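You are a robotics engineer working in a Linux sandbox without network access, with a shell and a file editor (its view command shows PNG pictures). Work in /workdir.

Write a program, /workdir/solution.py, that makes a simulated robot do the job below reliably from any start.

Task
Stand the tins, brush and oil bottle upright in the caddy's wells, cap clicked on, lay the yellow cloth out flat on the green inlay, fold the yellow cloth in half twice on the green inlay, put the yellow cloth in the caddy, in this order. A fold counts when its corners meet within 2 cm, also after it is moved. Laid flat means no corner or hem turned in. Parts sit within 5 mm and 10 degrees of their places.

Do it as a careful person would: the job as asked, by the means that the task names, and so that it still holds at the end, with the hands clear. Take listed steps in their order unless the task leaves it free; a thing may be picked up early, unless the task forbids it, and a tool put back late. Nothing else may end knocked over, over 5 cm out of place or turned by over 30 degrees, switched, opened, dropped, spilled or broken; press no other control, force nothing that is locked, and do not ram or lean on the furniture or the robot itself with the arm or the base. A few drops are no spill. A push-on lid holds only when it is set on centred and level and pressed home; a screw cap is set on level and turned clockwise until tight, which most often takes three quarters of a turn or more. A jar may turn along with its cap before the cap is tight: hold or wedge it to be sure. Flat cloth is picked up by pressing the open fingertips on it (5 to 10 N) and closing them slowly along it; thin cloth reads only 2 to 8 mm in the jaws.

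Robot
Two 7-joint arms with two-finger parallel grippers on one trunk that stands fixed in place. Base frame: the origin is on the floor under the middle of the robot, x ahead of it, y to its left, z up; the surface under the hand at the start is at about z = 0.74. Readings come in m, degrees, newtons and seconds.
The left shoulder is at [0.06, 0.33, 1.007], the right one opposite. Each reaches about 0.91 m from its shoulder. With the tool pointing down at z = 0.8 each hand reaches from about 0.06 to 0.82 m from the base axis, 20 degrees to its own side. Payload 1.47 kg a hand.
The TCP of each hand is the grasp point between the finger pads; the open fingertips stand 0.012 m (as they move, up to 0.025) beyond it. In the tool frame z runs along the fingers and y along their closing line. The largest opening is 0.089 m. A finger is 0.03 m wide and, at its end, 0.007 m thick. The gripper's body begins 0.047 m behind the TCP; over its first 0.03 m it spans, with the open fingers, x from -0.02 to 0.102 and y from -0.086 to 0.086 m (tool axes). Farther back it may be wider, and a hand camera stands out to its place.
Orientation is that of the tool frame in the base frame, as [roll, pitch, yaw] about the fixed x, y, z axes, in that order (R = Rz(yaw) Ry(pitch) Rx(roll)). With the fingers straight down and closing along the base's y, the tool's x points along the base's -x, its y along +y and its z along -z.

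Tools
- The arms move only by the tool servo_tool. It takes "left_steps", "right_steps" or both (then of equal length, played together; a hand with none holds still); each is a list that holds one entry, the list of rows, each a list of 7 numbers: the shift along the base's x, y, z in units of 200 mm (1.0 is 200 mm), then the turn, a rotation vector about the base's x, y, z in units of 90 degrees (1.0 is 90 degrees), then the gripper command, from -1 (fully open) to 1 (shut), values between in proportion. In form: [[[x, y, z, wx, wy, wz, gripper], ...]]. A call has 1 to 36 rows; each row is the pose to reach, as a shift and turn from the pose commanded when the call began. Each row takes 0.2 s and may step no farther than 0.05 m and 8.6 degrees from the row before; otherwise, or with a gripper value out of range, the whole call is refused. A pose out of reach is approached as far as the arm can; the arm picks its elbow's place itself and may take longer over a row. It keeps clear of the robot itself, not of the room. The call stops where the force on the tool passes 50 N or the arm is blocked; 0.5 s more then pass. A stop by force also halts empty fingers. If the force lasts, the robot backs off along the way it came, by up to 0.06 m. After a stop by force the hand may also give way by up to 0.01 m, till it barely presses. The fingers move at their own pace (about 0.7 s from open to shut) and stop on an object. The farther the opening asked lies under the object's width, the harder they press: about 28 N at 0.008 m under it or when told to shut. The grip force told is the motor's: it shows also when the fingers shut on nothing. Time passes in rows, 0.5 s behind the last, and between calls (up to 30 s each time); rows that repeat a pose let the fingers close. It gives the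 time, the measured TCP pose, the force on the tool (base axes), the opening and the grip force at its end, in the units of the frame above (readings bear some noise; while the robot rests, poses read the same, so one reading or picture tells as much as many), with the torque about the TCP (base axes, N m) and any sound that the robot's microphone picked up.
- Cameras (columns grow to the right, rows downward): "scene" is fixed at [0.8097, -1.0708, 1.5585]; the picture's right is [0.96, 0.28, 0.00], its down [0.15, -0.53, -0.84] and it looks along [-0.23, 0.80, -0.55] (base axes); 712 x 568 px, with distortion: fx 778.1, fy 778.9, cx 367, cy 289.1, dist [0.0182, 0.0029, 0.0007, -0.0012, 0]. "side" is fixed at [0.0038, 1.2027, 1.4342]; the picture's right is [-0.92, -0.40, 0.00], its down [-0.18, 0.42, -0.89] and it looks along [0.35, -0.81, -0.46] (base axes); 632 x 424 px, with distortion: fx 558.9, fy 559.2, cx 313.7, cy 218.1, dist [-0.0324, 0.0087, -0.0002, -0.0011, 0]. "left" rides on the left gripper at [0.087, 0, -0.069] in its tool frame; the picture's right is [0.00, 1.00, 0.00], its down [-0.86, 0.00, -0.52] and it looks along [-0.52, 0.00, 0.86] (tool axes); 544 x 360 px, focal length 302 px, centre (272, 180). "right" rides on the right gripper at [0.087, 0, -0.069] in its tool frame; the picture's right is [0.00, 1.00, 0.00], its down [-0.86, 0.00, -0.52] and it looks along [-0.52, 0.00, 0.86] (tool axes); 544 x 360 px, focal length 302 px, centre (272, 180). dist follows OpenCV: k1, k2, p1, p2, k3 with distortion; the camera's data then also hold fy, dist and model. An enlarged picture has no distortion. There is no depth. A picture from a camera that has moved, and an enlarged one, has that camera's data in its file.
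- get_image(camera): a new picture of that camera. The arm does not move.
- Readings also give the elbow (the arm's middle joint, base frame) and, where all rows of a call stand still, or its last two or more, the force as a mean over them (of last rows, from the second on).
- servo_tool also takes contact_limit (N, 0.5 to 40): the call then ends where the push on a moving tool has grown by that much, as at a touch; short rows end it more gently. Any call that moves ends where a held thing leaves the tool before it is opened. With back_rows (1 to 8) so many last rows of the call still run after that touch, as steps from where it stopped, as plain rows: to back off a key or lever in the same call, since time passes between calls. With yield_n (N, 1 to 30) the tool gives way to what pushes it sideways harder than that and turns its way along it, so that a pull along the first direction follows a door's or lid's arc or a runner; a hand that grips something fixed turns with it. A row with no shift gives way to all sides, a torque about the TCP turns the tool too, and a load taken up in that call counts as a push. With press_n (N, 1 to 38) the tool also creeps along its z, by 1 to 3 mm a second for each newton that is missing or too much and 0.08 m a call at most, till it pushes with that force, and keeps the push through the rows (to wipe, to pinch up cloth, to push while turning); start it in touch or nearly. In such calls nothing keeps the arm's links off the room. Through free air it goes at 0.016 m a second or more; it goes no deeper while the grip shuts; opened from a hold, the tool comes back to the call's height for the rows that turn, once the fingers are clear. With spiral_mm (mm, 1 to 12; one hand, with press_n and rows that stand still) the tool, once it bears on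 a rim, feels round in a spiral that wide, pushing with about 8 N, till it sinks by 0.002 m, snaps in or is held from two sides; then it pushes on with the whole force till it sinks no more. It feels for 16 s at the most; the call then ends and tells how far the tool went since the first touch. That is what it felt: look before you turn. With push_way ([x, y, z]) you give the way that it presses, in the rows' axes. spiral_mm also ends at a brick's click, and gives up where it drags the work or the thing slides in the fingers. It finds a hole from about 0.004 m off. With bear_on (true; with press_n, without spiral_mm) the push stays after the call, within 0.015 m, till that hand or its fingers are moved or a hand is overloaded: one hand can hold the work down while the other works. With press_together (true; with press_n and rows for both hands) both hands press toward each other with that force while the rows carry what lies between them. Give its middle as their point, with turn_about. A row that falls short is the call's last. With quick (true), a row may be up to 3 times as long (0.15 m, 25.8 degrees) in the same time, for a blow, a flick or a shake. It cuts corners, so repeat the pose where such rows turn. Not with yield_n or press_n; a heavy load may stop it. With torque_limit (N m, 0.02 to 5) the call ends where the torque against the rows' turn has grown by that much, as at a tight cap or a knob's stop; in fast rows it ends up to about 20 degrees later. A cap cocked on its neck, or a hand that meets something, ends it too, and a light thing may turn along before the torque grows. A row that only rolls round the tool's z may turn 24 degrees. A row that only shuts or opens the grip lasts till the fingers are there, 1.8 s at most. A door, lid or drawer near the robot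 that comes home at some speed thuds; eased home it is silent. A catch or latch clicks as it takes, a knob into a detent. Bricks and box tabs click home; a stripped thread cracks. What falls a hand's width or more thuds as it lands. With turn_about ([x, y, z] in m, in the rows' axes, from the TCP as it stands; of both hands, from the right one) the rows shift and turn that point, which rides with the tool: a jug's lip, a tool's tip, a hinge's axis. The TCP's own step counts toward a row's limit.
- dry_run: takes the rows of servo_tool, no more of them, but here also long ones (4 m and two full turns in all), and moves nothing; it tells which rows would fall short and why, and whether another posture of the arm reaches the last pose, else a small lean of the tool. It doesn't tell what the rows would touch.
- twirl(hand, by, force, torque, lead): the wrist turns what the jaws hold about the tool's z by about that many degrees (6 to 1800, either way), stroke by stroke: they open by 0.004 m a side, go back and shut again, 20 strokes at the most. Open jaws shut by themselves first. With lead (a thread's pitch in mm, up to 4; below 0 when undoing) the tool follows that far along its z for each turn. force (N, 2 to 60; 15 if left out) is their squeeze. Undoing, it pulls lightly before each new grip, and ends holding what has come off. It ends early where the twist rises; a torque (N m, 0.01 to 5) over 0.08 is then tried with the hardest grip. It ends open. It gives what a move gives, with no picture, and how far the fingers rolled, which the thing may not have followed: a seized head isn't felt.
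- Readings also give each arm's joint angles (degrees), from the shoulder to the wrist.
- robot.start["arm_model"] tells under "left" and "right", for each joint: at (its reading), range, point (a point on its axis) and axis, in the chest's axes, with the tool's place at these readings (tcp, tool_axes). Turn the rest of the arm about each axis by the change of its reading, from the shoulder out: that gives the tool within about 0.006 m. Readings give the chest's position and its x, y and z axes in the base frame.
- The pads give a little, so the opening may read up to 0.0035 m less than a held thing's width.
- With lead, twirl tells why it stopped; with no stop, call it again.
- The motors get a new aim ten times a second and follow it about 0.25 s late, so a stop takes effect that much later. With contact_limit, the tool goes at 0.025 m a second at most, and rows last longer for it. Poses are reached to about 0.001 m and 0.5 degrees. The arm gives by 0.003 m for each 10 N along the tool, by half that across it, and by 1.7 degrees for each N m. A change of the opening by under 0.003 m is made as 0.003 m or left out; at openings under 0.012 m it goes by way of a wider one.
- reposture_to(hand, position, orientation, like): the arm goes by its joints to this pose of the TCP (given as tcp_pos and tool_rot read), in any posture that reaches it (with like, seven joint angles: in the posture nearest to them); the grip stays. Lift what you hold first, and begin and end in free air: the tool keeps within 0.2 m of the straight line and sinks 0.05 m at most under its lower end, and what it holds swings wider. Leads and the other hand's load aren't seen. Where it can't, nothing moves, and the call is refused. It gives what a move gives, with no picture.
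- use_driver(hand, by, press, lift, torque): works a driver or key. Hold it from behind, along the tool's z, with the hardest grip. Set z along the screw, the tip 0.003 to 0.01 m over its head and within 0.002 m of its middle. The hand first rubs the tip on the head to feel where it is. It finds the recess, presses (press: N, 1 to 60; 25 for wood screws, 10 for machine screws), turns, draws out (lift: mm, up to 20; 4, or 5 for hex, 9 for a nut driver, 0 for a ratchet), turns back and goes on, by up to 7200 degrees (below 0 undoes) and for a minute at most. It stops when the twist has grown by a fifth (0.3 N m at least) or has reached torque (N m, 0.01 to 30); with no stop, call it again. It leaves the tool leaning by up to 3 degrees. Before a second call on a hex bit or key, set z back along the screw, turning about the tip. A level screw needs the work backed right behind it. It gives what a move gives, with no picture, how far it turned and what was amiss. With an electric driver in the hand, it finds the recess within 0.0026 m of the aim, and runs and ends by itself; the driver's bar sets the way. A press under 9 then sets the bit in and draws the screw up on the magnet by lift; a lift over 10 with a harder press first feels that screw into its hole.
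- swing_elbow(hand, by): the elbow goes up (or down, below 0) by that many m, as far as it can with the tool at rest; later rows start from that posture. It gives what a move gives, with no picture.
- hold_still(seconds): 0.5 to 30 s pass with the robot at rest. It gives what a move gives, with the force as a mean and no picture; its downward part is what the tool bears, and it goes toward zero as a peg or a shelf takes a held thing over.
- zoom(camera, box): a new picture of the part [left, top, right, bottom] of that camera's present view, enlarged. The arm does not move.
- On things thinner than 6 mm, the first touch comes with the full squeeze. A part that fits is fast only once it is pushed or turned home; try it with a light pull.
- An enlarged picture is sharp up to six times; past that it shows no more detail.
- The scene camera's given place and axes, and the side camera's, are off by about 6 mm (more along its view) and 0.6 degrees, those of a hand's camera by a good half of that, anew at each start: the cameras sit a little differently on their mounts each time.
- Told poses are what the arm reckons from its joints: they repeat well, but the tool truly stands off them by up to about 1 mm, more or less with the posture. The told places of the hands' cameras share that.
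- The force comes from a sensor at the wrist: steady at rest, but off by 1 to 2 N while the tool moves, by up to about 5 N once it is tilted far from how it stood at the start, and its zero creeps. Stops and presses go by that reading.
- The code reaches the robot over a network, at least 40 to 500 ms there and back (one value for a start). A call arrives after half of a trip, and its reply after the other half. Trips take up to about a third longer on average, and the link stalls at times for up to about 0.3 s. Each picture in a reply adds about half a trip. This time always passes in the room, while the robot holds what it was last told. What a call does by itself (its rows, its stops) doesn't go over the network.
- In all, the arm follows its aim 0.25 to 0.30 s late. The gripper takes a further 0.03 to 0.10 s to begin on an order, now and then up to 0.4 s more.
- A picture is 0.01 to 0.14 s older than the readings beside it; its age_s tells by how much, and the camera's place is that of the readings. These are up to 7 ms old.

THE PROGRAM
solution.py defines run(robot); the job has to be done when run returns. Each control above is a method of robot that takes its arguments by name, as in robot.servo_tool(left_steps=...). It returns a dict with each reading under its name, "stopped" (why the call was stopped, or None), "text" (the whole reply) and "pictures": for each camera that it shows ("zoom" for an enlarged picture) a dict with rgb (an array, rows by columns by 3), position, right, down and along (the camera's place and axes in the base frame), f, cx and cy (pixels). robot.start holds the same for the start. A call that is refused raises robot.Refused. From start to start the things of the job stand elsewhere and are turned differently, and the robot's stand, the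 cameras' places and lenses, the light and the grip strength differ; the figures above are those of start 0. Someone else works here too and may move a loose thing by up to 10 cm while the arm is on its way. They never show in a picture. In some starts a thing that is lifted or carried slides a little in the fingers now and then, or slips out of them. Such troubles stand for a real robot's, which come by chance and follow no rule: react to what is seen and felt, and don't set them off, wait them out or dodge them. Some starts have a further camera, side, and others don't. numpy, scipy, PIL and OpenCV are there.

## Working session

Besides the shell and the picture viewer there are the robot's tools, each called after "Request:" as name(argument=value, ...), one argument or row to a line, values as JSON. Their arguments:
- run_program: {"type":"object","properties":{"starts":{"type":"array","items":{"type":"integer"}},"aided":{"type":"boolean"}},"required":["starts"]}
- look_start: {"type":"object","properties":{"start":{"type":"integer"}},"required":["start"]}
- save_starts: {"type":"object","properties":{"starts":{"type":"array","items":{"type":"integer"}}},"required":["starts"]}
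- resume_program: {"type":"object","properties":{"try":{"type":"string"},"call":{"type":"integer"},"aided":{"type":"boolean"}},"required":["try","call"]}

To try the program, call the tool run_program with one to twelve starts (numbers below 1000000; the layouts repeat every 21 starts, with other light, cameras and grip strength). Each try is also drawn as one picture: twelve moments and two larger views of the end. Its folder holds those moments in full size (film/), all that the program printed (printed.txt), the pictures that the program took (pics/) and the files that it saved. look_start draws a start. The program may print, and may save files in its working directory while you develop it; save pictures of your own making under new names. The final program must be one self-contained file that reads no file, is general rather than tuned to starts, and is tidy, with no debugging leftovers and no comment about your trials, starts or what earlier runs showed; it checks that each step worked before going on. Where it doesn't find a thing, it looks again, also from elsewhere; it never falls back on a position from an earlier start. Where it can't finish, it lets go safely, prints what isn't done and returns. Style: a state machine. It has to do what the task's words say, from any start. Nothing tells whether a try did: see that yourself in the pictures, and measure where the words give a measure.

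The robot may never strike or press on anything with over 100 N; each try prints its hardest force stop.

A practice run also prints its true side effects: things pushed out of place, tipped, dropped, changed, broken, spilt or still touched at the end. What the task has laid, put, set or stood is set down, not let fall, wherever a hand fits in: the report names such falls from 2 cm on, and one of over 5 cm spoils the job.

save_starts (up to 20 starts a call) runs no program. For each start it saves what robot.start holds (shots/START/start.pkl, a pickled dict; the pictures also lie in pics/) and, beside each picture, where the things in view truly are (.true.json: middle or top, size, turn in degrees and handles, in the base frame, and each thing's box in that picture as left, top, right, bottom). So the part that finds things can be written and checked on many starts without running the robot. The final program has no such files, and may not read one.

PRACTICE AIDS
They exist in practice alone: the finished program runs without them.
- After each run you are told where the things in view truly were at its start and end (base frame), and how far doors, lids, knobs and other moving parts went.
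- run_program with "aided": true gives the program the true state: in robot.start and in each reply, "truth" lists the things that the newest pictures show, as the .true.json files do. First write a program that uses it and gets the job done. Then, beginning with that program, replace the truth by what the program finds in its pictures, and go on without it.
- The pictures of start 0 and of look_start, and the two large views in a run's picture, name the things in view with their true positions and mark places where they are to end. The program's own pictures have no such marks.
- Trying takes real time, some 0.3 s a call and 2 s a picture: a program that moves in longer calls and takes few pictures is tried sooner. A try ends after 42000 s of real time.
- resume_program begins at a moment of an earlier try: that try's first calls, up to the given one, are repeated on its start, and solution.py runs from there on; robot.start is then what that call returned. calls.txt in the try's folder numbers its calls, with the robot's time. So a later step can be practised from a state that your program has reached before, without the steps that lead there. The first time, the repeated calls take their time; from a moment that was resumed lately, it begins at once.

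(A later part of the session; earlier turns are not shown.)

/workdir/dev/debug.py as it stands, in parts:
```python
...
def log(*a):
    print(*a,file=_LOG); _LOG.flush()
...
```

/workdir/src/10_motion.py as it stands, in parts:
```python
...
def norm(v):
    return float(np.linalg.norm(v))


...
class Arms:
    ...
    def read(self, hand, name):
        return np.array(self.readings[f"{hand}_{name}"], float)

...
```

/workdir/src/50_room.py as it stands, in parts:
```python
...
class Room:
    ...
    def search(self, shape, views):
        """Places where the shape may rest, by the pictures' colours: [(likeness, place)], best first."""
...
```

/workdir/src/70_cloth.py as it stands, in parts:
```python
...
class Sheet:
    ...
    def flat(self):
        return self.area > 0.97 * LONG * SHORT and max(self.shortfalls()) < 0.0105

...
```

```bash
cd /workdir && cat dev/flow.py | head -40; python3 dev/flow.py '078*'
```

```text
import sys,re,glob,numpy as np
for d in sorted(glob.glob('/workdir/runs/'+sys.argv[1]),key=lambda d:int(d.split('start')[-1])):
    out=[];state=''
    for l in open(d+'/log.txt'):
        t=l.split()
        if not t: continue
        if t[0]=='=====':
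            state=t[1]
            m={'settle_cloth':'s','smooth_cloth':'m','fold_cloth_again':'G','press_cloth':'i','square_cloth':'q','fold_cloth':'F','stow_cloth':'STOW'}.get(state)
            if m: out.append(m)
        if t[0]=='choose': out.append('c')
        if t[0]=='PINCH' and state=='spread_cloth' and t[1] in('3','4','8','9'): out.append('p' if t[1] in '34' else 'f')
        if t[0]=='TAUT': out.append(f'({float(t[1])*100:.0f})')
        if t[0]=='TROUBLE': out.append('!')
        if t[0]=='UNWIND': out.append('U')
        if t[0]=='SHEET':
            s=f' {t[1][1:]}:{float(t[3])*100:.0f}'
            m=re.search(r'pairs (.*)',l)
            if m:
                p=eval(m.group(1))
                if max(p)<120: s+=f'<<{max(p)}>>'
                elif max(p[:2])<60: s+=f'<{p[0]},{p[1]}>'
            out.append(s)
    print(d.split('start')[-1],''.join(out)[:900])
23 UU!U!!!!!!!!!!
24 U!U 0:20! 1:20c(20) 2:30c(22) 3:45c(29) 4:44c(31) 5:44 6:33c(15) 7:64c(41) 8:58c(32) 9:61c(34) 10:60 11:34c(28) 12:75c(26) 13:100m 14:98c(27) 15:99m 16:96c(27) 17:101m 18:98q 19:100q 20:101F 21:52<3,2>G 24:27<<18>> 25:46 26:31c(32)U 27:82c(27) 28:94c(26)U 29:100m 30:98q 31:100F 32:52<11,6>G
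25 U!!!U 0:26 1:30c(38) 2:45c(48) 3:49c(25) 4:80c(39)U 5:68c(21) 6:79c(18) 7:79c(21) 8:81 9:33c(35) 10:61c(26) 11:100m 12:93c(26) 13:92c(27) 14:100m 15:98F 16:52<34,11> 17:31c(37) 18:58c(27) 19:100m 20:96c(27) 21:100mU 22:98q 23:100q 24:101F 25:51<10,7>GU 28:27<<39>> 29:44s 30:44c(38) 31:70c(20) 32:77c(22)
27 !U 0:18c(35) 1:62c(20) 2:75c(20) 3:84c(22) 4:84c(23) 5:86 6:30c(44) 7:48c(23) 8:49c(28) 9:100m 10:91s 11:97c(28)U 12:100s 13:100m 14:101q 15:101F 16:52<7,5>G 19:26<<25>> 20:31c(15) 21:64c(25) 22:100m 23:92c(27) 24:100m 25:95c(27) 26:100m 27:98q 28:100q 29:101FU 30:52<11,5>G 33:26<<22>>i 34:26<<22>>STOW 35:24<<21>> 36:26<<21>> 37:37c(47) 38:42c(25)U 39:98m 40:97c(26) 41:99m 42:94c(27)
28 UU 0:27 1:44c(27) 2:84c(36) 3:88c(28)U 4:99m 5:97c(27) 6:100m 7:90c(27) 8:99m 9:96c(27) 10:99mU 11:98q 12:99q 13:100F 14:51<5,7>GU 17:27<<26>> 18:34c(36) 19:55c(23) 20:99m 21:93c(27) 22:99m 23:98c(27) 24:100m 25:96c(27) 26:99m 27:97c(26) 28:100m 29:51 30:45c(33) 31:68c(25) 32:78c(26) 33:96m 34:93c(25) 35:99c(27) 36:100mU 37:88s 38:96c(27) 39:101m 40:99q 41:101q 42:101F
29  0:23 1:41c(37) 2:44c(25) 3:96m 4:90c(27) 5:99m 6:93c(26) 7:100m 8:97c(27) 9:100m 10:93c(27) 11:99m 12:93c(27) 13:100m 14:96c(27) 15:100m 16:97c(27) 17:101m 18:100q 19:100q 20:100q 21:100F 22:51<3,3>G 25:27<<25>> 26:48s 27:52c(39) 28:47c(20) 29:76c(21) 30:80c(40) 31:74c(23) 32:85c(23) 33:90c(24) 34:87c(23) 35:90 36:32c(47) 37:38c(22) 38:86c(40)! 39:34c(14)
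30  0:30c(34) 1:74c(26) 2:100m 3:99q 4:100F 5:51<4,3>G 8:25<<16>>i 9:25<<16>>STOW 10:25<<12>> 11:26<<12>> 12:28c(30) 13:49c(34) 14:77c(27) 15:78c(28)U 16:81 17:33c(29) 18:35c(26) 19:74c(26)U 20:99m 21:55c(26) 22:100c(28) 23:101m 24:93c(26) 25:99m 26:94c(26) 27:100m 28:97q 29:98FU 30:50<5,8>G 33:25<<12>>i 34:25<<11>>STOW 35:24<<16>> 36:26<<16>> 37:32c(27) 38:81c(37)U 39:93c(28)
31 !U 0:18c(36) 1:60c(17)U 2:53 3:45c(28) 4:70c(30) 5:82c(28) 6:84c(26)U 7:97m 8:94c(26) 9:98mU 10:52 11:21 12:28c(28) 13:44c(25) 14:47c(39)U 15:42c(47)U 16:46c(25) 17:96m 18:72c(25) 19:96c(26) 20:96m 21:50c(22) 22:84c(26) 23:96c(26) 24:97m 25:90 26:44c(48) 27:42c(25) 28:81c(23)
32 !U 0:23 1:27c(25)U 2:45c(25) 3:97s 4:97c(25) 5:100m 6:99q 7:100F 8:51<4,9>GU 11:27<<29>>i 12:27<<29>>STOW 13:26<<31>> 14:28<<31>> 15:39c(14) 16:52c(28)U 17:93c(28) 18:100m 19:98q 20:100q 21:101F 22:52<20,22>G 25:29<<104>>s 26:29<<104>>c(17) 27:32c(39) 28:49c(39) 29:60c(21) 30:88c(27) 31:99m 32:97c(23) 33:98m 34:90c(26) 35:98m 36:92c(23) 37:98m 38:92 39:35c(20) 40:86c(26)UU 41:100m 42:96c(27)
33  0:24c(38) 1:80c(25) 2:98c(27) 3:100m 4:44c(23) 5:98s 6:99c(26) 7:101m 8:100q 9:101q 10:101F 11:52<7,12>G 14:27<<21>> 15:40c(47) 16:44c(45) 17:55c(19) 18:88c(26) 19:98m 20:96c(26) 21:98m 22:98q 23:98qU 24:98q 25:99F 26:51<13,8>G 29:26<<14>>i 30:26<<13>>STOW 31:26<<21>>
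34 U 0:18c(21) 1:37c(37) 2:76c(26) 3:68c(35) 4:66c(26) 5:98c(27) 6:98m 7:95c(27) 8:100m 9:94c(27) 10:98m 11:98c(27) 12:99m 13:92c(27) 14:98m 15:97 16:32c(35) 17:90c! 18:90c(27)
35 UU!!U!U 0:21c(41) 1:48c(19) 2:75c(40)U 3:91c(27) 4:101m 5:98q 6:99F 7:51<8,6>G 10:27<<29>> 11:29c(22) 12:73c(24) 13:85c(23) 14:86c(25) 15:87 16:43c(33) 17:96c(38) 18:94c(27) 19:99c(28)U 20:100m 21:98q 22:100q 23:100qU 24:100F 25:52<12,12>G 28:28<<49>> 29:39c(25) 30:87c(26) 31:100m 32:60c(25) 33:99m 34:97q 35:99F 36:51<2,10>G
```

```bash
cd /workdir && python3 dev/lh.py '078*' | cut -c1-200
```

```text
s24 #728 1 k20 L[413,413]W[297,296] flat [[464,352,13],[460,57,14],[54,61,0],[59,359,0]] du 1
    pinched [24,24] n [183,183,-190,-187] u [279,-16,-18,279]
   -> k21 L[209,209]W[302,298] [31,350,0][29,53,0] pairs [-2,-2,0] [-2,-1,1]
s24 #748 2 k21 L[209,209]W[302,298] [31,350,0][29,53,0] pairs [-2,-2,0] [-2,-1,1]
    SIDES {1: np.float64(304.8), -1: np.float64(305.7)}
    pinched [91,41] n [-116,115,115,-114] u [-31,-25,-27,-33]
    laid [[-5,-9,-2],[0,8,2],[6,6,-2],[-2,-4,1]] MAX 19
   -> k24 L[153,158]W[221,207] [32,129,2] [[-4,-9,-2],[1,7,2],[6,6,-2],[-2,-5,2]] MAX 18
s24 #995 1 k31 L[413,414]W[297,295] flat [[474,344,14],[478,64,17],[79,45,5],[86,334,0]] du 17
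    pinched [24,24] n [172,175,-189,-181] u [278,-2,-19,269]
   -> k32 L[208,210]W[301,300] [30,347,0][32,53,0] pairs [5,-10,2] [-4,-3,3]
s24 #1017 2 k32 L[208,210]W[301,300] [30,347,0][32,53,0] pairs [5,-10,2] [-4,-3,3]
    SIDES {1: np.float64(302.9), -1: np.float64(304.2)}
    pinched [96,91] n [-118,126,124,-108] u [-20,-20,-27,-12]
    laid pairs [85,-140,2] [75,-130,-3]
s25 #712 1 k15 L[411,400]W[290,295] flat [[69,76,0],[95,367,0],[499,345,10],[476,67,11]] du 19
    pinched [24,21] n [-193,-188,186,170] u [-32,261,261,-17]
   -> k16 L[217,205]W[305,294] [9,53,0][26,348,0] pairs [33,-7,7] [5,-10,1]
s25 #941 1 k24 L[414,415]W[297,296] flat [[457,360,3],[468,68,14],[67,35,0],[46,325,0]] du 12
    pinched [24,24] n [189,178,-190,-188] u [277,-15,-19,273]
   -> k25 L[209,209]W[299,300] [30,343,5][35,49,0] pairs [-6,-7,-3] [-7,-2,0]
s25 #963 2 k25 L[209,209]W[299,300] [30,343,5][35,49,0] pairs [-6,-7,-3] [-7,-2,0]
    SIDES {1: np.float64(300.3), -1: np.float64(300.9)}
    pinched [36,36] n [-130,114,116,-111] u [-2,-20,-26,-16]
    laid [[-22,15,-1],[8,-3,1],[10,-7,1],[4,-4,-1]] MAX 39
   -> k28 L[170,147]W[213,213] [24,147,4] [[-22,15,-1],[8,-3,1],[10,-8,1],[4,-4,-1]] MAX 39
s27 #603 1 k15 L[414,415]W[296,297] flat [[9,46,0],[14,343,0],[429,342,1],[426,46,0]] du 5
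    pinched [25,25] n [-193,-187,193,191] u [-20,277,277,-20]
   -> k16 L[209,209]W[299,300] [26,45,5][25,340,0] pairs [5,0,-5] [3,4,0]
s27 #623 2 k16 L[209,209]W[299,300] [26,45,5][25,340,0] pairs [5,0,-5] [3,4,0]
    SIDES {1: np.float64(303.0), -1: np.float64(299.9)}
    pinched [36,48] n [-114,112,115,-120] u [164,161,160,157]
    laid [[5,12,6],[10,1,-2],[-8,-7,-4],[-8,-6,0]] MAX 25
   -> k19 L[149,154]W[220,209] [25,317,4] [[5,12,6],[10,1,-2],[-8,-7,-4],[-8,-6,0]] MAX 25
s27 #930 1 k29 L[412,418]W[294,295] flat [[46,45,1],[28,339,0],[435,362,14],[450,82,16]] du 7
    pinched [25,25] n [-191,-187,186,181] u [-21,275,271,-12]
   -> k30 L[211,208]W[301,299] [26,48,8][29,342,1] pairs [6,4,-8] [2,4,-1]
s27 #951 2 k30 L[211,208]W[301,299] [26,48,8][29,342,1] pairs [6,4,-8] [2,4,-1]
    SIDES {1: np.float64(304.8), -1: np.float64(303.7)}
    pinched [36,76] n [-115,115,122,-120] u [164,157,154,154]
    laid [[2,10,8],[12,4,-2],[-8,-6,-4],[-7,-8,-2]] MAX 23
   -> k33 L[145,154]W[218,208] [26,315,6] [[2,11,7],[12,4,-2],[-8,-6,-4],[-6,-8,-2]] MAX 22
s27 #982 i k33 L[145,154]W[218,208] [26,315,6] [[2,11,7],[12,4,-2],[-8,-6,-4],[-6,-8,-2]] MAX 22
   -> k34 L[145,154]W[217,208] [26,316,5] [[2,10,6],[12,3,-1],[-8,-6,-3],[-6,-7,-1]] MAX 22
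s27 #994 s k34 L[145,154]W[217,208] [26,316,5] [[2,10,6],[12,3,-1],[-8,-6,-3],[-6,-7,-1]] MAX 22
    laid [[3,9,5],[13,1,-1],[-9,-5,-3],[-8,-6,-1]] MAX 23
    laid [[11,-4,3],[0,-9,-3],[-6,8,-1],[-5,5,0]] MAX 21
   -> k35 L[205,212]W[135,152] [334,-56,12] [[11,-4,4],[0,-8,-3],[-6,8,0],[-5,4,0]] MAX 21
s28 #528 1 k13 L[413,410]W[293,296] flat [[475,354,15],[495,65,0],[82,42,0],[74,340,0]] du -1
    pinched [25,25] n [177,190,-190,-190] u [279,-13,-24,273]
   -> k14 L[207,206]W[303,298] [28,352,0][26,56,3] pairs [0,-5,1] [-2,-6,2]
s28 #552 2 k14 L[207,206]W[303,298] [28,352,0][26,56,3] pairs [0,-5,1] [-2,-6,2]
    SIDES {1: np.float64(305.1), -1: np.float64(306.5)}
    pinched [32,4] n [-130,121,118,-117] u [-24,-17,-23,-26]
    laid [[-10,0,-1],[-7,10,-1],[14,-4,1],[3,-6,2]] MAX 26
   -> k17 L[166,152]W[210,211] [22,144,1] [[-10,-1,-1],[-7,11,-1],[14,-5,1],[4,-6,1]] MAX 26
s28 #1281 1 k42 L[414,415]W[296,297] flat [[61,44,0],[57,337,1],[470,342,6],[469,58,3]] du 7
    pinched [25,25] n [-188,-190,189,186] u [-18,275,279,-6]
s29 #712 1 k21 L[414,415]W[292,294] flat [[444,342,11],[437,45,14],[32,47,0],[35,345,0]] du 4
    pinched [25,25] n [186,182,-190,-189] u [280,-17,-18,281]
   -> k22 L[208,207]W[299,297] [33,354,0][30,55,0] pairs [-2,-2,1] [-3,-1,0]
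s29 #731 2 k22 L[208,207]W[299,297] [33,354,0][30,55,0] pairs [-2,-2,1] [-3,-1,0]
    SIDES {1: np.float64(304.3), -1: np.float64(305.0)}
    pinched [37,37] n [-128,123,116,-119] u [-16,-17,-22,-18]
    laid [[-10,4,1],[-4,5,-1],[12,-6,-1],[2,-2,0]] MAX 24
   -> k25 L[163,151]W[210,210] [21,148,1] [[-10,4,1],[-5,5,0],[12,-7,-1],[2,-3,0]] MAX 25
s30 #291 1 k4 L[415,414]W[293,293] flat [[87,351,1],[74,59,0],[482,41,11],[498,331,0]] du 1
    pinched [24,24] n [-187,-187,187,191] u [276,-18,-18,273]
   -> k5 L[207,208]W[297,298] [28,340,9][30,49,2] pairs [3,3,-1] [0,-2,-2]
s30 #313 2 k5 L[207,208]W[297,298] [28,340,9][30,49,2] pairs [3,3,-1] [0,-2,-2]
    SIDES {1: np.float64(301.1), -1: np.float64(297.7)}
    pinched [43,36] n [112,-114,-116,114] u [157,159,158,153]
    laid [[8,1,-1],[-6,0,2],[-7,-2,-1],[6,0,0]] MAX 15
   -> k8 L[147,149]W[210,211] [30,316,1] [[8,2,-1],[-6,0,3],[-7,-2,-1],[6,0,0]] MAX 16
s30 #343 i k8 L[147,149]W[210,211] [30,316,1] [[8,2,-1],[-6,0,3],[-7,-2,-1],[6,0,0]] MAX 16
   -> k9 L[146,149]W[209,211] [30,316,1] [[8,2,-1],[-6,0,3],[-7,-2,-1],[6,0,0]] MAX 16
s30 #355 s k9 L[146,149]W[209,211] [30,316,1] [[8,2,-1],[-6,0,3],[-7,-2,-1],[6,0,0]] MAX 16
    laid [[8,2,-1],[-6,0,3],[-8,-2,-1],[6,0,-1]] MAX 16
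    laid [[4,-4,-2],[-4,-2,5],[-2,7,-2],[2,-1,-2]] MAX 13
   -> k10 L[205,211]W[141,150] [340,-48,7] [[4,-4,-2],[-4,-2,6],[-2,6,-2],[2,0,-2]] MAX 12
s30 #895 1 k29 L[409,406]W[291,291] flat [[46,350,1],[41,58,4],[443,54,14],[453,344,8]] du 5
    pinched [24,24] n [-190,-190,180,188] u [276,-18,-19,274]
   -> k30 L[207,206]W[299,294] [25,344,3][30,51,6] pairs [4,-3,0] [3,-5,-6]
s30 #916 2 k30 L[207,206]W[299,294] [25,344,3][30,51,6] pairs [4,-3,0] [3,-5,-6]
    SIDES {1: np.float64(302.2), -1: np.float64(300.6)}
    pinched [43,36] n [115,-112,-117,112] u [163,162,160,158]
    laid [[4,3,-2],[-4,0,6],[-2,-2,-2],[2,-2,-2]] MAX 12
   -> k33 L[145,149]W[209,207] [30,318,2] [[4,3,-2],[-3,0,6],[-3,-2,-2],[1,-2,-2]] MAX 12
s30 #955 i k33 L[145,149]W[209,207] [30,318,2] [[4,3,-2],[-3,0,6],[-3,-2,-2],[1,-2,-2]] MAX 12
   -> k34 L[145,148]W[210,207] [30,318,2] [[4,3,-2],[-2,0,6],[-4,-2,-2],[2,-2,-2]] MAX 11
s30 #967 s k34 L[145,148]W[210,207] [30,318,2] [[4,3,-2],[-2,0,6],[-4,-2,-2],[2,-2,-2]] MAX 11
    laid [[4,3,-2],[-3,0,6],[-3,-2,-1],[2,-2,-2]] MAX 11
    laid [[2,1,-3],[3,-7,6],[-2,6,-1],[-2,1,-2]] MAX 16
   -> k35 L[203,202]W[141,149] [336,-45,8] [[2,1,-3],[2,-7,6],[-2,6,-1],[-2,1,-2]] MAX 16
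s32 #367 1 k7 L[411,413]W[294,295] flat [[75,350,0],[73,57,0],[486,51,9],[482,342,13]] du -8
    pinched [25,25] n [-190,-191,189,183] u [273,-21,-25,268]
   -> k8 L[211,206]W[299,297] [28,348,0][23,57,1] pairs [3,-3,0] [2,-9,-1]
s32 #392 2 k8 L[211,206]W[299,297] [28,348,0][23,57,1] pairs [3,-3,0] [2,-9,-1]
    SIDES {1: np.float64(303.6), -1: np.float64(299.5)}
    pinched [36,36] n [117,-114,-130,116] u [159,153,147,156]
    laid [[9,4,0],[3,2,1],[-17,-8,-1],[5,0,1]] MAX 29
   -> k11 L[148,162]W[209,210] [27,316,2] [[9,4,0],[3,2,0],[-17,-8,-2],[5,0,0]] MAX 29
s32 #427 i k11 L[148,162]W[209,210] [27,316,2] [[9,4,0],[3,2,0],[-17,-8,-2],[5,0,0]] MAX 29
   -> k12 L[148,162]W[209,210] [27,316,2] [[9,4,0],[2,2,0],[-17,-8,-2],[5,0,0]] MAX 29
s32 #439 s k12 L[148,162]W[209,210] [27,316,2] [[9,4,0],[2,2,0],[-17,-8,-2],[5,0,0]] MAX 29
    laid [[10,5,0],[2,2,0],[-18,-6,-2],[4,0,0]] MAX 30
    laid [[4,-6,-1],[1,-12,2],[-5,18,-2],[0,0,0]] MAX 31
   -> k13 L[207,207]W[148,163] [348,-57,7] [[4,-6,-1],[1,-12,2],[-5,18,-2],[0,0,0]] MAX 31
s32 #640 1 k21 L[413,416]W[296,296] flat [[49,51,3],[57,337,18],[464,354,0],[453,71,0]] du 32
    pinched [25,25] n [-191,-179,193,178] u [-18,268,279,-3]
   -> k22 L[208,210]W[300,300] [33,51,21][31,337,18] pairs [6,13,-14] [-2,13,-18]
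s32 #661 2 k22 L[208,210]W[300,300] [33,51,21][31,337,18] pairs [6,13,-14] [-2,13,-18]
    SIDES {1: np.float64(301.4), -1: np.float64(307.7)}
    pinched [43,97] n [120,-107,-125,120] u [-29,-3,-1,-7]
    laid [[18,-49,-2],[30,-30,9],[-17,38,-1],[-32,42,-7]] MAX 104
   -> k25 L[212,167]W[216,215] [4,184,5] [[18,-50,-3],[32,-30,10],[-17,38,-1],[-32,42,-7]] MAX 104
s33 #432 1 k10 L[414,413]W[296,297] flat [[458,334,0],[478,46,0],[74,3,10],[45,297,0]] du 6
    pinched [23,23] n [191,185,-188,-189] u [277,-13,-20,277]
   -> k11 L[208,209]W[300,298] [30,346,0][35,56,10] pairs [-6,-3,0] [-4,-6,9]
s33 #457 2 k11 L[208,209]W[300,298] [30,346,0][35,56,10] pairs [-6,-3,0] [-4,-6,9]
    SIDES {1: np.float64(298.1), -1: np.float64(308.3)}
    pinched [4,4] n [-127,119,115,-116] u [-9,-5,-13,-17]
    laid [[-9,-1,3],[-5,11,-2],[10,-4,-2],[5,-5,2]] MAX 21
   -> k14 L[166,150]W[211,205] [22,150,2] [[-8,-1,3],[-6,11,-2],[10,-4,-2],[4,-5,1]] MAX 21
s33 #771 1 k25 L[410,412]W[291,292] flat [[96,311,13],[103,24,2],[512,41,0],[494,330,14]] du 0
    pinched [23,23] n [-187,-189,188,184] u [271,-18,-20,273]
   -> k26 L[208,209]W[298,296] [26,342,11][25,53,3] pairs [5,5,-11] [7,-3,-1]
s33 #795 2 k26 L[208,209]W[298,296] [26,342,11][25,53,3] pairs [5,5,-11] [7,-3,-1]
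    SIDES {1: np.float64(302.0), -1: np.float64(299.3)}
    pinched [4,32] n [108,-114,-117,114] u [163,163,160,160]
    laid [[8,1,-4],[-2,-1,5],[-2,1,1],[-2,-1,-1]] MAX 14
   -> k29 L[150,151]W[207,206] [34,324,5] [[7,1,-5],[-2,-1,5],[-3,1,1],[-3,-1,-1]] MAX 14
s33 #839 i k29 L[150,151]W[207,206] [34,324,5] [[7,1,-5],[-2,-1,5],[-3,1,1],[-3,-1,-1]] MAX 14
   -> k30 L[150,150]W[208,206] [34,324,5] [[8,1,-5],[-2,0,4],[-2,1,1],[-4,-1,-1]] MAX 13
s33 #851 s k30 L[150,150]W[208,206] [34,324,5] [[8,1,-5],[-2,0,4],[-2,1,1],[-4,-1,-1]] MAX 13
    laid [[7,1,-5],[0,-1,4],[-3,0,1],[-3,-1,-1]] MAX 12
    laid [[2,-3,-6],[0,-12,6],[-2,8,1],[-2,8,-1]] MAX 21
   -> k31 L[203,204]W[151,158] [330,-26,11] [[2,-4,-6],[0,-12,5],[-2,8,1],[-2,8,-1]] MAX 21
s35 #428 1 k6 L[411,412]W[292,293] flat [[89,392,0],[50,102,0],[448,53,15],[496,339,0]] du 10
    pinched [22,22] n [-191,-192,177,185] u [274,-21,-18,274]
   -> k7 L[208,209]W[297,297] [27,343,11][26,51,2] pairs [7,2,-2] [5,-2,-2]
s35 #453 2 k7 L[208,209]W[297,297] [27,343,11][26,51,2] pairs [7,2,-2] [5,-2,-2]
    SIDES {1: np.float64(303.9), -1: np.float64(297.0)}
    pinched [37,48] n [117,-116,-123,129] u [158,160,152,145]
    laid [[14,9,-1],[4,6,2],[-9,-6,0],[-10,-8,-1]] MAX 29
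   -> k10 L[150,164]W[210,208] [30,314,1] [[14,9,-1],[6,6,2],[-10,-6,0],[-10,-8,-1]] MAX 29
s35 #892 1 k24 L[411,414]W[295,294] flat [[78,10,7],[47,294,0],[454,348,0],[474,67,15]] du 19
    pinched [22,22] n [-187,-187,190,176] u [-22,266,275,-6]
   -> k25 L[208,208]W[302,299] [31,48,10][31,335,3] pairs [2,7,-10] [0,12,3]
s35 #918 2 k25 L[208,208]W[302,299] [31,48,10][31,335,3] pairs [2,7,-10] [0,12,3]
    SIDES {1: np.float64(304.0), -1: np.float64(304.3)}
    pinched [33,37] n [116,-108,-132,112] u [-25,-14,-10,-21]
    laid [[11,-11,-6],[7,-4,1],[-28,17,0],[10,-1,5]] MAX 48
   -> k28 L[176,148]W[210,209] [25,150,6] [[11,-11,-6],[7,-5,1],[-29,17,-1],[10,-1,6]] MAX 49
s35 #1136 1 k35 L[410,410]W[293,293] flat [[495,72,0],[470,358,14],[67,339,4],[86,45,0]] du -8
    pinched [22,22] n [189,181,-190,-188] u [-17,272,276,-21]
   -> k36 L[208,206]W[298,297] [33,51,0][35,348,0] pairs [-2,0,1] [-7,-2,7]
s35 #1160 2 k36 L[208,206]W[298,297] [33,51,0][35,348,0] pairs [-2,0,1] [-7,-2,7]
    SIDES {1: np.float64(303.4), -1: np.float64(301.9)}
    pinched [52,33] n [-116,133,118,-117] u [153,140,158,155]
    laid [[3,3,-2],[-19,-21,7],[14,12,-2],[3,6,-2]] MAX 48
```

```bash
cd /workdir && ls runs | sed 's/_.*//' | uniq -c | awk '$1>2' | tail -8 | tr '\n' ' '; cat > dev/f2.py <<'EOF'
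"""fold 2 by layer: order outer-top, inner-top, inner-bottom, outer-bottom"""
import sys,re,glob,numpy as np
def S(v): return '['+' '.join(f'{x:4.0f}' for x in v)+']'
for pat in sys.argv[1:]:
  for d in sorted(glob.glob('/workdir/runs/'+pat),key=lambda d:int(d.split('start')[-1])):
    L=open(d+'/log.txt').read().split('\n'); on=False; c0=None; pre=None
    for l in L:
        t=l.split()
        if not t: continue
        if t[0]=='=====':
            if t[1]=='fold_cloth_again': on=True; call=t[-1]; nips=[]; P=None; pre=c0; lay=None
            if t[1]=='fold_cloth': flat=c0
        if on and t[0] in('NIP',) or on and t[0]=='PINCH' and t[1]!='0.0': nips.append(t[1]+':'+','.join(f'{1000*float(x):.0f}' for x in re.findall(r'0\.\d+',l.split('[')[1])))
        if on and t[0]=='SLACK': nips.append('s')
        if on and t[0]=='pinched':
            P=np.array(eval(l.split('pinched')[1].split('tips')[0]),float); m=np.array(eval(l.split('tips')[1]))[:,:2].astype(float)
        if t[0]=='SHEET' and ' c ' in l:
            c0=np.array(eval(re.search(r' c (.*) pairs',l).group(1)),float)
            if on and P is not None and pre is not None:
                u=m[0]-m[1]; u/=np.linalg.norm(u); n=np.array([u[1],-u[0]]); N=(P[:,:2]-m[1])@n
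                near=np.argsort(flat[:,0])[:2]   # in fold 1 the near half ends below (inner layer)
                inner=np.isin(np.arange(4),near); top=N<0
                o=[int(np.flatnonzero((inner==a)&(top==b))[0]) for a,b in ((0,1),(1,1),(1,0),(0,0))] if sum(top&inner)==1==sum(top&~inner) else None
                if o:
                    sg=np.sign(u[0]); e=c0-c0.mean(0); N0=(pre[:,:2]-m[1])@n; U0=pre[:,0]-pre[:,0].mean()
                    dm=np.linalg.norm(c0[:,None]-c0[None],axis=2).max()
                    print(d.split('/')[-1].replace('start',''),call,'LR'[int(sg<0)],'n0',S(abs(N0[o])-148.5),'u0',S(U0[o]),'n',S(abs(N[o])),'x',S(e[o,0]),'u',S(sg*e[o,1]),'z',S(c0[o,2]),f'{dm:3.0f}',' '.join(nips))
            on=False
EOF
python3 dev/f2.py '078*' '068*' '061*' | cut -c1-230
```

```text
      4 009       6 010       6 011       6 028      12 048       3 060      12 061      12 078 078_24 748 L n0 [   2    0   -2   -2] u0 [   2    0   -2    0] n [ 116  114  115  115] x [  -4   -2    6    1] u [  -9   -5    6    7] z [   0    4    0    4]  18 s 4.5:10,4
078_25 963 L n0 [   1   -6   -2   -4] u0 [   1   -5   -1    6] n [ 130  111  116  114] x [ -22    4   10    8] u [  15   -4   -8   -3] z [   3    3    5    5]  39 s s s 4.5:4,6
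078_27 623 R n0 [  -0   -0   -2    2] u0 [   4   -2   -2    0] n [ 120  114  112  115] x [  -8    5   10   -8] u [   6  -12   -1    7] z [   5   10    2    1]  25 s 4.5:4,5
078_27 951 R n0 [  -4    0   -3    1] u0 [   2   -4   -0    2] n [ 120  115  115  122] x [  -6    2   12   -8] u [   8  -11   -4    6] z [   4   13    4    2]  22 4.5:4,8
078_28 552 L n0 [   4   -1    1   -5] u0 [   2    2   -2   -0] n [ 130  117  118  121] x [ -10    4   14   -7] u [  -1   -6   -5   11] z [   0    2    2    0]  26 s 4.5:4,12 s 4.5:3,4
078_29 731 L n0 [   3    1   -0   -1] u0 [   3    1   -3   -0] n [ 128  119  116  123] x [ -10    2   12   -5] u [   4   -3   -7    5] z [   2    1    0    1]  25 s 4.5:4,4
078_30 313 R n0 [   0   -2   -4   -1] u0 [   0    0   -2    1] n [ 116  114  112  114] x [  -7   -6    8    6] u [   2   -0   -2   -0] z [   0    4    0    1]  16 s 4.5:4,4
078_30 916 R n0 [   4   -1   -3   -6] u0 [   4    1   -4   -0] n [ 117  112  115  112] x [  -3   -3    4    1] u [   2   -0   -3    2] z [   1    9    0    0]  12 4.5:11,4 4.5:4,4
078_32 392 R n0 [   3   -6    0   -3] u0 [  -2   -4    1    4] n [ 130  114  117  116] x [ -17    3    9    5] u [   8   -2   -4   -0] z [   0    2    2    2]  29 s 4.5:4,4
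078_32 661 L n0 [  -2  -15    4   -9] u0 [  -4   -2    0    6] n [ 125  107  120  120] x [ -17   32   18  -32] u [  38  -30  -50   42] z [   4   15    2   -2] 104 4.5:9,11 4.5:9,10 s 4.5:4,10
078_33 457 L n0 [   0   -2   -2   -8] u0 [   0   -6    1    5] n [ 127  116  115  119] x [  -8    4   10   -6] u [  -1   -5   -4   11] z [   5    3    0    0]  21 s s s 4.5:8,4
078_33 795 R n0 [   4    0   -8   -4] u0 [   4   -4   -2    2] n [ 117  114  108  114] x [  -3   -2    7   -3] u [  -1    1   -1    1] z [   6   10    0    4]  14 s s s 4.5:7,10 4.5:4,3
078_35 453 R n0 [  -4   -6    0    2] u0 [   2   -4   -2    4] n [ 123  116  117  129] x [ -10    6   14  -10] u [   6   -6   -9    8] z [   1    3    0    0]  29 4.5:11,4 s 4.5:11,5 s 4.5:4,5
078_35 918 L n0 [   2  -10    0   -7] u0 [  -0   -0   -0    2] n [ 132  108  116  112] x [ -29    7   11   10] u [  17   -5  -11   -1] z [   5    7    0   12]  49 4.5:3,4
```

```bash
cd /workdir && ls -la --time-style=full-iso dev/old_folder*.py dev/l[1-8].py dev/m*.py | awk '{print $7,$9}' | cut -c1-5,19- | sort | tr '\n' ' '; echo; grep -n "def " dev/old_folder.py dev/old_folder2.py | cut -c1-120; grep -n -A32 "def fold" dev/old_folder.py | cut -c1-190 | head -90
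```

```text
00:27 dev/m1.py 00:42 dev/m2.py 01:36 dev/m3.py 01:53 dev/m4.py 02:04 dev/m6.py 02:14 dev/m5.py 02:14 dev/m7.py 02:34 dev/m8.py 03:13 dev/m9.py 03:34 dev/old_folder2.py 09:11 dev/ma.py 09:36 dev/m10.py 10:02 dev/m11.py 10:18 dev/m12.py 10:18 dev/mb.py 17:22 dev/mc.py 17:23 dev/md.py 17:24 dev/m13.py 20:01 dev/l1.py 20:29 dev/m14.py 20:39 dev/l3.py 20:52 dev/l2.py 20:55 dev/l4.py 21:00 dev/l5.py 21:09 dev/l6.py 21:29 dev/l7.py 21:29 dev/old_folder.py 21:59 dev/m15.py 22:22 dev/m16.py 22:23 dev/l8.py 22:32 dev/m17.py 22:49 dev/m20.py 23:01 dev/m21.py 23:29 dev/m22.py 
dev/old_folder.py:12:def pinching(pinch, level, face, lean):
dev/old_folder.py:21:def tip_of(q):
dev/old_folder.py:26:    def __init__(self, scout):
dev/old_folder.py:33:    def overview(self, xy):
dev/old_folder.py:39:    def find_inlay(self):
dev/old_folder.py:47:    def look(self, tag=''):
dev/old_folder.py:68:    def snap(self, tag):
dev/old_folder.py:76:    def stances(self, hand, pinch, turn=0.0, square=False):
dev/old_folder.py:89:    def pair(self, pinches, turn=0.0, square=False):
dev/old_folder.py:102:    def holds(self, hand):
dev/old_folder.py:105:    def pinch(self, poses, press=7, drift=np.zeros(3), lift=0.025):
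dev/old_folder.py:122:    def resting(self, hand, q, height, by=(0.0, 0.0), opening=0.0, level=None):
dev/old_folder.py:128:    def let_go(self, outwards, height, slide, level=None):
dev/old_folder.py:138:    def set_down(self, hands=HANDS):
dev/old_folder.py:143:    def jaws(self, tag, hands=HANDS):
dev/old_folder.py:150:    def corner_pinch(self, corner, toward):
dev/old_folder.py:158:    def choose(self, sheet):
dev/old_folder.py:182:    def held(self, faces, x, height, span, y=None):
dev/old_folder.py:187:    def follow(self, way, **options):
dev/old_folder.py:192:    def draw_on(self, faces, span, hang, end, height):
dev/old_folder.py:201:    def spread(self, sheet):
dev/old_folder.py:224:    def is_flat(self, sheet):
dev/old_folder.py:231:    def fold(self, ends, length, opening, press, steer):
dev/old_folder.py:253:        def held(xy, height, by):
dev/old_folder.py:279:    def fold_first(self, sheet):
dev/old_folder.py:283:    def fold_second(self, sheet):
dev/old_folder.py:289:    def stow(self, sheet):
dev/old_folder.py:304:        def over(y, height):
dev/old_folder.py:312:def logtips(self, tag):
dev/old_folder2.py:11:    def __init__(self, scout):
dev/old_folder2.py:18:    def corner_pinch(corner, toward):
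dev/old_folder2.py:26:    def corner_pairs(self, sheet):
dev/old_folder2.py:42:    def take_corners(self, sheet, xy):
dev/old_folder2.py:61:    def fetch(self, sheet):
dev/old_folder2.py:80:    def spread(self, sheet):
dev/old_folder2.py:99:        def over(x, height):
dev/old_folder2.py:116:    def sweep(self, sheet, place):
dev/old_folder2.py:139:    def settle(self, sheet):
dev/old_folder2.py:157:    def fold(self, left, right, opening, force, hang, steer):
dev/old_folder2.py:187:    def fold_first(self, sheet):
dev/old_folder2.py:192:    def fold_second(self, sheet):
dev/old_folder2.py:199:    def stow(self, sheet):
dev/old_folder2.py:217:    def in_tray(self):
231:    def fold(self, ends, length, opening, press, steer):
232-        """Pinches up the cloth at both ends of a line, so that its halves hang together, and draws them
233-        over the table's edge onto the inlay; with `steer`, on round a bend until the fold faces the caddy."""
234-        options = []
235-        for a, b in (ends, ends[::-1]):
236-            line = unit(a - b)
237-            turn = wrap(90 - azimuth(line))
238-            if abs(turn) < 115:
239-                pinches = {"left": Pinch(a - P['af'] * line, azimuth(across(line)), opening),
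240-                           "right": Pinch(b + P['af'] * line, azimuth(across(line)), opening)}
241-                options.append((*self.pair(pinches, turn, square=True), turn))
242-        _, poses, turn = min(options, key=lambda o: o[0])
243-        if poses is None:
244-            raise Trouble("the line to be folded along cannot be reached")
245-        if not self.pinch(poses, press):
246-            self.set_down()
247-            return False
248-        logtips(self, 'pinched'); self.jaws('fold')
249-        inlay, table, hang = self.inlay, self.room.table, length / 2 - opening / 2
250-        tips = {h: tip_of(self.arms.pose(h)) for h in HANDS}
251-        middle = sum(tips.values())[:2] / 2
252-
253-        def held(xy, height, by):
254-            spin = turning(np.radians(by) * UP)
255-            return {h: by_tip(h, at(xy + (spin @ (tips[h] - at(middle, 0)))[:2], table + height), poses[h][3] + by,
256-                              (spin @ at(poses[h][4:6], 0))[:2]) for h in HANDS}
257-
258-        y = inlay.right + 0.27 if steer else inlay.middle(SHORT)
259-        before, low = np.array([inlay.near - 0.06, y]), max(hang - 0.06, 0.06)
260-        self.follow([held(middle, hang + 0.03, 0)]
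261-                    + [held(middle + share * (before - middle), hang + 0.03, share * turn) for share in np.linspace(0, 1, 6)]
262-                    + [held(before, low, turn)] * 3, step=0.025)
263-        logtips(self, 'hang')
--
279:    def fold_first(self, sheet):
280-        near_right, near_left, far_left, far_right = sheet.box
281-        return self.fold(((near_left + far_left) / 2, (near_right + far_right) / 2), LONG, P['wf'], 7, False)
282-
283:    def fold_second(self, sheet):
284-        near_right, near_left, far_left, far_right = sheet.box
285-        return self.fold(((near_left + near_right) / 2, (far_left + far_right) / 2), SHORT, P['w2'], P['press2'], True)
286-
287-    # Putting it away
288-
289-    def stow(self, sheet):
290-        """Takes the folded cloth by the middle of its spine and draws it over the caddy's side into the tray."""
291-        arms, caddy, table = self.arms, self.room.caddy, self.room.table
292-        near_right, near_left, far_left, far_right = sheet.box
293-        spine = (near_right + far_right) / 2
294-        way = unit((near_left + far_left) / 2 - spine)
295-        turn = wrap(caddy.yaw + 90 - azimuth(way))
296-        self.scout.park("left")
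297-        q = self.stances("right", Pinch(spine + (P['inner'] + P['outer']) / 2 * way, azimuth(way), P['inner'] - P['outer']), turn, True)[0][1]
298-        if not self.pinch({"right": q}, P['press3'], at(P['stay'] * way * q[6] / 2, 0), 0.012):
299-            self.set_down(("right",))
300-            return False
301-        self.jaws('spine', ('right',)); logtips(self, 'spine')
302-        lean = (turning(np.radians(turn) * UP) @ at(q[4:6], 0))[:2]
303-
304-        def over(y, height):
305-            return {"right": by_tip("right", at(caddy.point(0, y), table + height), q[3] + turn, lean)}
306-
307-        self.follow([over(0.16, P['lift']), over(0.06, P['lift']), over(0.0, P['lift'] - 0.01), over(-0.025, 0.025), over(-0.028, 0.016)], step=0.015)
308-        self.let_go({"right": (0, 0)}, 0.01, 0.0, caddy.tray()[2])
309-        return True
310-
311-
312-def logtips(self, tag):
313-    self.arms.call('zoom', camera='scene', box=[150, 100, 550, 500]); logcloth(tag)
314-    log('      tips', [tip_of(self.arms.pose(h)).round(4).tolist() for h in HANDS], [self.arms.width(h) for h in HANDS])
```

```bash
cd /workdir && ls -la --time-style=full-iso dev/*.py | awk '{print $6,$7,$9}' | sort | cut -c6-16,30- | tr '\n' ' ' | cut -c1-2600; echo; grep -ln "arc\|sin(" dev/*.py; ls runs | sed 's/_.*//' | uniq | wc -l; cat dev/m17.py | head -40; sed -n 30,60p dev/m16.py
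```

```text
12-31 16:57 dev/sheet.py 12-31 16:57 dev/truth.py 12-31 16:59 dev/e1.py 12-31 17:04 dev/base0.py 12-31 17:04 dev/e2.py 12-31 17:13 dev/e3.py 12-31 17:16 dev/cloth1.py 12-31 17:16 dev/e4.py 12-31 17:26 dev/tops.py 12-31 17:28 dev/e5.py 12-31 17:31 dev/env.py 12-31 17:59 dev/fitcaddy.py 12-31 18:00 dev/t1.py 12-31 18:02 dev/t2.py 12-31 18:04 dev/t4.py 12-31 18:04 dev/t3.py 12-31 18:04 dev/t5.py 12-31 18:05 dev/t6.py 12-31 18:08 dev/t7.py 12-31 18:11 dev/t8.py 12-31 18:14 dev/e6.py 12-31 18:28 dev/t9.py 12-31 18:39 dev/e7.py 12-31 18:39 dev/t10.py 12-31 19:04 dev/t11.py 12-31 19:06 dev/e8.py 12-31 19:06 dev/t12.py 12-31 20:01 dev/l1.py 12-31 20:39 dev/l3.py 12-31 20:52 dev/l2.py 12-31 20:55 dev/l4.py 12-31 21:00 dev/l5.py 12-31 21:08 dev/lab0.py 12-31 21:09 dev/l6.py 12-31 21:29 dev/l7.py 12-31 21:29 dev/kv.py 12-31 21:29 dev/old_folder.py 12-31 22:23 dev/l8.py 12-31 22:32 dev/t13.py 12-31 22:33 dev/t14.py 12-31 22:35 dev/t15.py 01-01 00:23 dev/ls.py 01-01 00:23 dev/lf.py 01-01 00:27 dev/m1.py 01-01 00:42 dev/lab1.py 01-01 00:42 dev/m2.py 01-01 01:32 dev/lq.py 01-01 01:36 dev/m3.py 01-01 01:53 dev/m4.py 01-01 01:53 dev/lg.py 01-01 02:04 dev/m6.py 01-01 02:14 dev/m7.py 01-01 02:14 dev/m5.py 01-01 02:34 dev/m8.py 01-01 03:13 dev/m9.py 01-01 03:34 dev/old_folder2.py 01-01 03:34 dev/e9.py 01-01 06:08 dev/li.py 01-01 09:11 dev/ma.py 01-01 09:36 dev/m10.py 01-01 10:02 dev/m11.py 01-01 10:18 dev/m12.py 01-01 10:18 dev/mb.py 01-01 17:22 dev/mc.py 01-01 17:23 dev/md.py 01-01 17:24 dev/m13.py 01-01 18:01 dev/pl1.py 01-01 18:14 dev/full.py 01-01 20:24 dev/ld.py 01-01 20:25 dev/sheets.py 01-01 20:26 dev/crn.py 01-01 20:29 dev/m14.py 01-01 21:40 dev/lab2.py 01-01 21:53 dev/shots.py 01-01 21:59 dev/m15.py 01-01 22:22 dev/m16.py 01-01 22:32 dev/m17.py 01-01 22:37 dev/cal.py 01-01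 22:37 dev/cal2.py 01-01 22:38 dev/cal3.py 01-01 22:43 dev/rounds.py 01-01 22:48 dev/debug.py 01-01 22:48 dev/flow.py 01-01 22:48 dev/lh.py 01-01 22:49 dev/m20.py 01-01 23:01 dev/m21.py 01-01 23:29 dev/m22.py 01-02 02:27 dev/f2.py 

dev/base0.py
dev/e8.py
dev/f2.py
dev/flow.py
dev/kv.py
dev/l2.py
dev/l5.py
dev/lab2.py
dev/ld.py
dev/lf.py
dev/lg.py
dev/lh.py
dev/li.py
dev/lq.py
dev/ls.py
dev/m11.py
dev/m4.py
dev/mc.py
dev/md.py
dev/rounds.py
dev/t13.py
dev/t3.py
dev/t6.py
dev/t7.py
76
def iron(F,v,f=8,secs=2,dx=0.006,dy=0.006,stroke=None,face=45,lean=0):
    A=F.arms; c=cs(F)/1000; p=c[np.argmax(c[:,2]),:2]+(dx,dy); table=F.room.table
    q=resting('right',by_tip('right',at(p,table),face,lean*heading(face)),table)
    F.scout.travel({'right':moved(q,0.04*UP)},height=0.03 if norm(A.pose('right')[:2]-q[:2])<0.08 else 0.11)
    log('TRY',f,secs,dx,dy,stroke,lean)
    reading=F.press({'right':moved(q,0.004*UP)},f)
    A.move({'right':[A.pose('right')]*int(secs*5)},press_n=reading,push_way=DOWN); shot(F,'press',at(p,0.75),0.05)
    if stroke: A.move({'right':[moved(A.pose('right'),at(stroke,0))]*2},step=0.003,press_n=reading,push_way=DOWN)
    A.move({'right':[moved(A.pose('right'),0.04*UP)]*3}); shot(F,'after',at(p,0.75),0.05)
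def run(robot):
    v,J,A,F=lab2(robot)
    for t in v['tests']: iron(F,v,**t)
        slack=[h for h in HANDS if A.read(h,'finger_force')<16]
        if slack: A.move({h:[moved(A.pose(h),opening=o) for o in (0.007,0,0)] for h in slack}); res('regrip')
    A.go({h:[moved(A.pose(h),z*UP) for z in (0.01,0.025)] for h in HANDS}); res('lift'); shot(F,'lift',at(mid+(0.02,0),0.76),0.08)
    F.carry([hold.at(hold.middle,0.16,hold.line)]+hold.lifting(xy,0.16)[1:],step=0.025); shot(F,'hung')
    back=v.get('back',15)
    for height in (0.16,0.05): F.carry([hold.at((near-0.09,y),height,back=back)]*2,step=0.025)
    way=[hold.at((near+x,y),height,back=back) for x,height in ((0.01,0.036),(0.094,0.025),(0.145,0.02))]
    F.carry(way+[F.lowered(way[-1],0.008)],step=0.02)
    F.let_go(HANDS,table+0.01); F.scout.park(*HANDS); shot(F,'free',cs(F).mean(0)/1000+(0.04,0.04,0),0.09)
def run(robot):
    v,J,A,F=lab2(robot); fold2(F,v)
def stow2(F,v):
    sheet=F.look(); F.scout.park('left'); A=F.arms
    spine,way=sheet.spine; w=v.get('sw',0.045); depth=v.get('depth',0.035)
    pinch=Pinch(spine+(depth-w/2)*way,azimuth(way),w)
    path=F.towing(spine+depth*way,way)
    for _,q in F.stances("right",pinch,path[-1][1])[:6]:
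        stations=[{"right":by_tip("right",tip,q[3]+turn,(1-k/len(path))*q[4:6])} for k,(tip,turn) in enumerate(path)]
        if F.approach({"right":q},stations[2::3]+stations[-1:]): break
    F.pinch({"right":q},v.get('sf',5),{"right":way},0.012)
    def sh(tag): shot(F,tag,(cs(F).mean(0)/1000+tip_of(A.pose('right')))/2,0.13)
    sh('spine')
    for a,b in ((0,8),(8,16),(16,24),(24,99)): F.carry(stations[a:b],step=0.02); sh(f'tow{a}')
    F.let_go(["right"],F.room.caddy.tray()[2]+0.01); log('RES tray',F.in_tray() is not None); sh('end')
def run(robot):
    v,J,A,F=lab2(robot)
    if '2' in v['do']: fold2(F,v)
    if 's' in v['do']: stow2(F,v)
```

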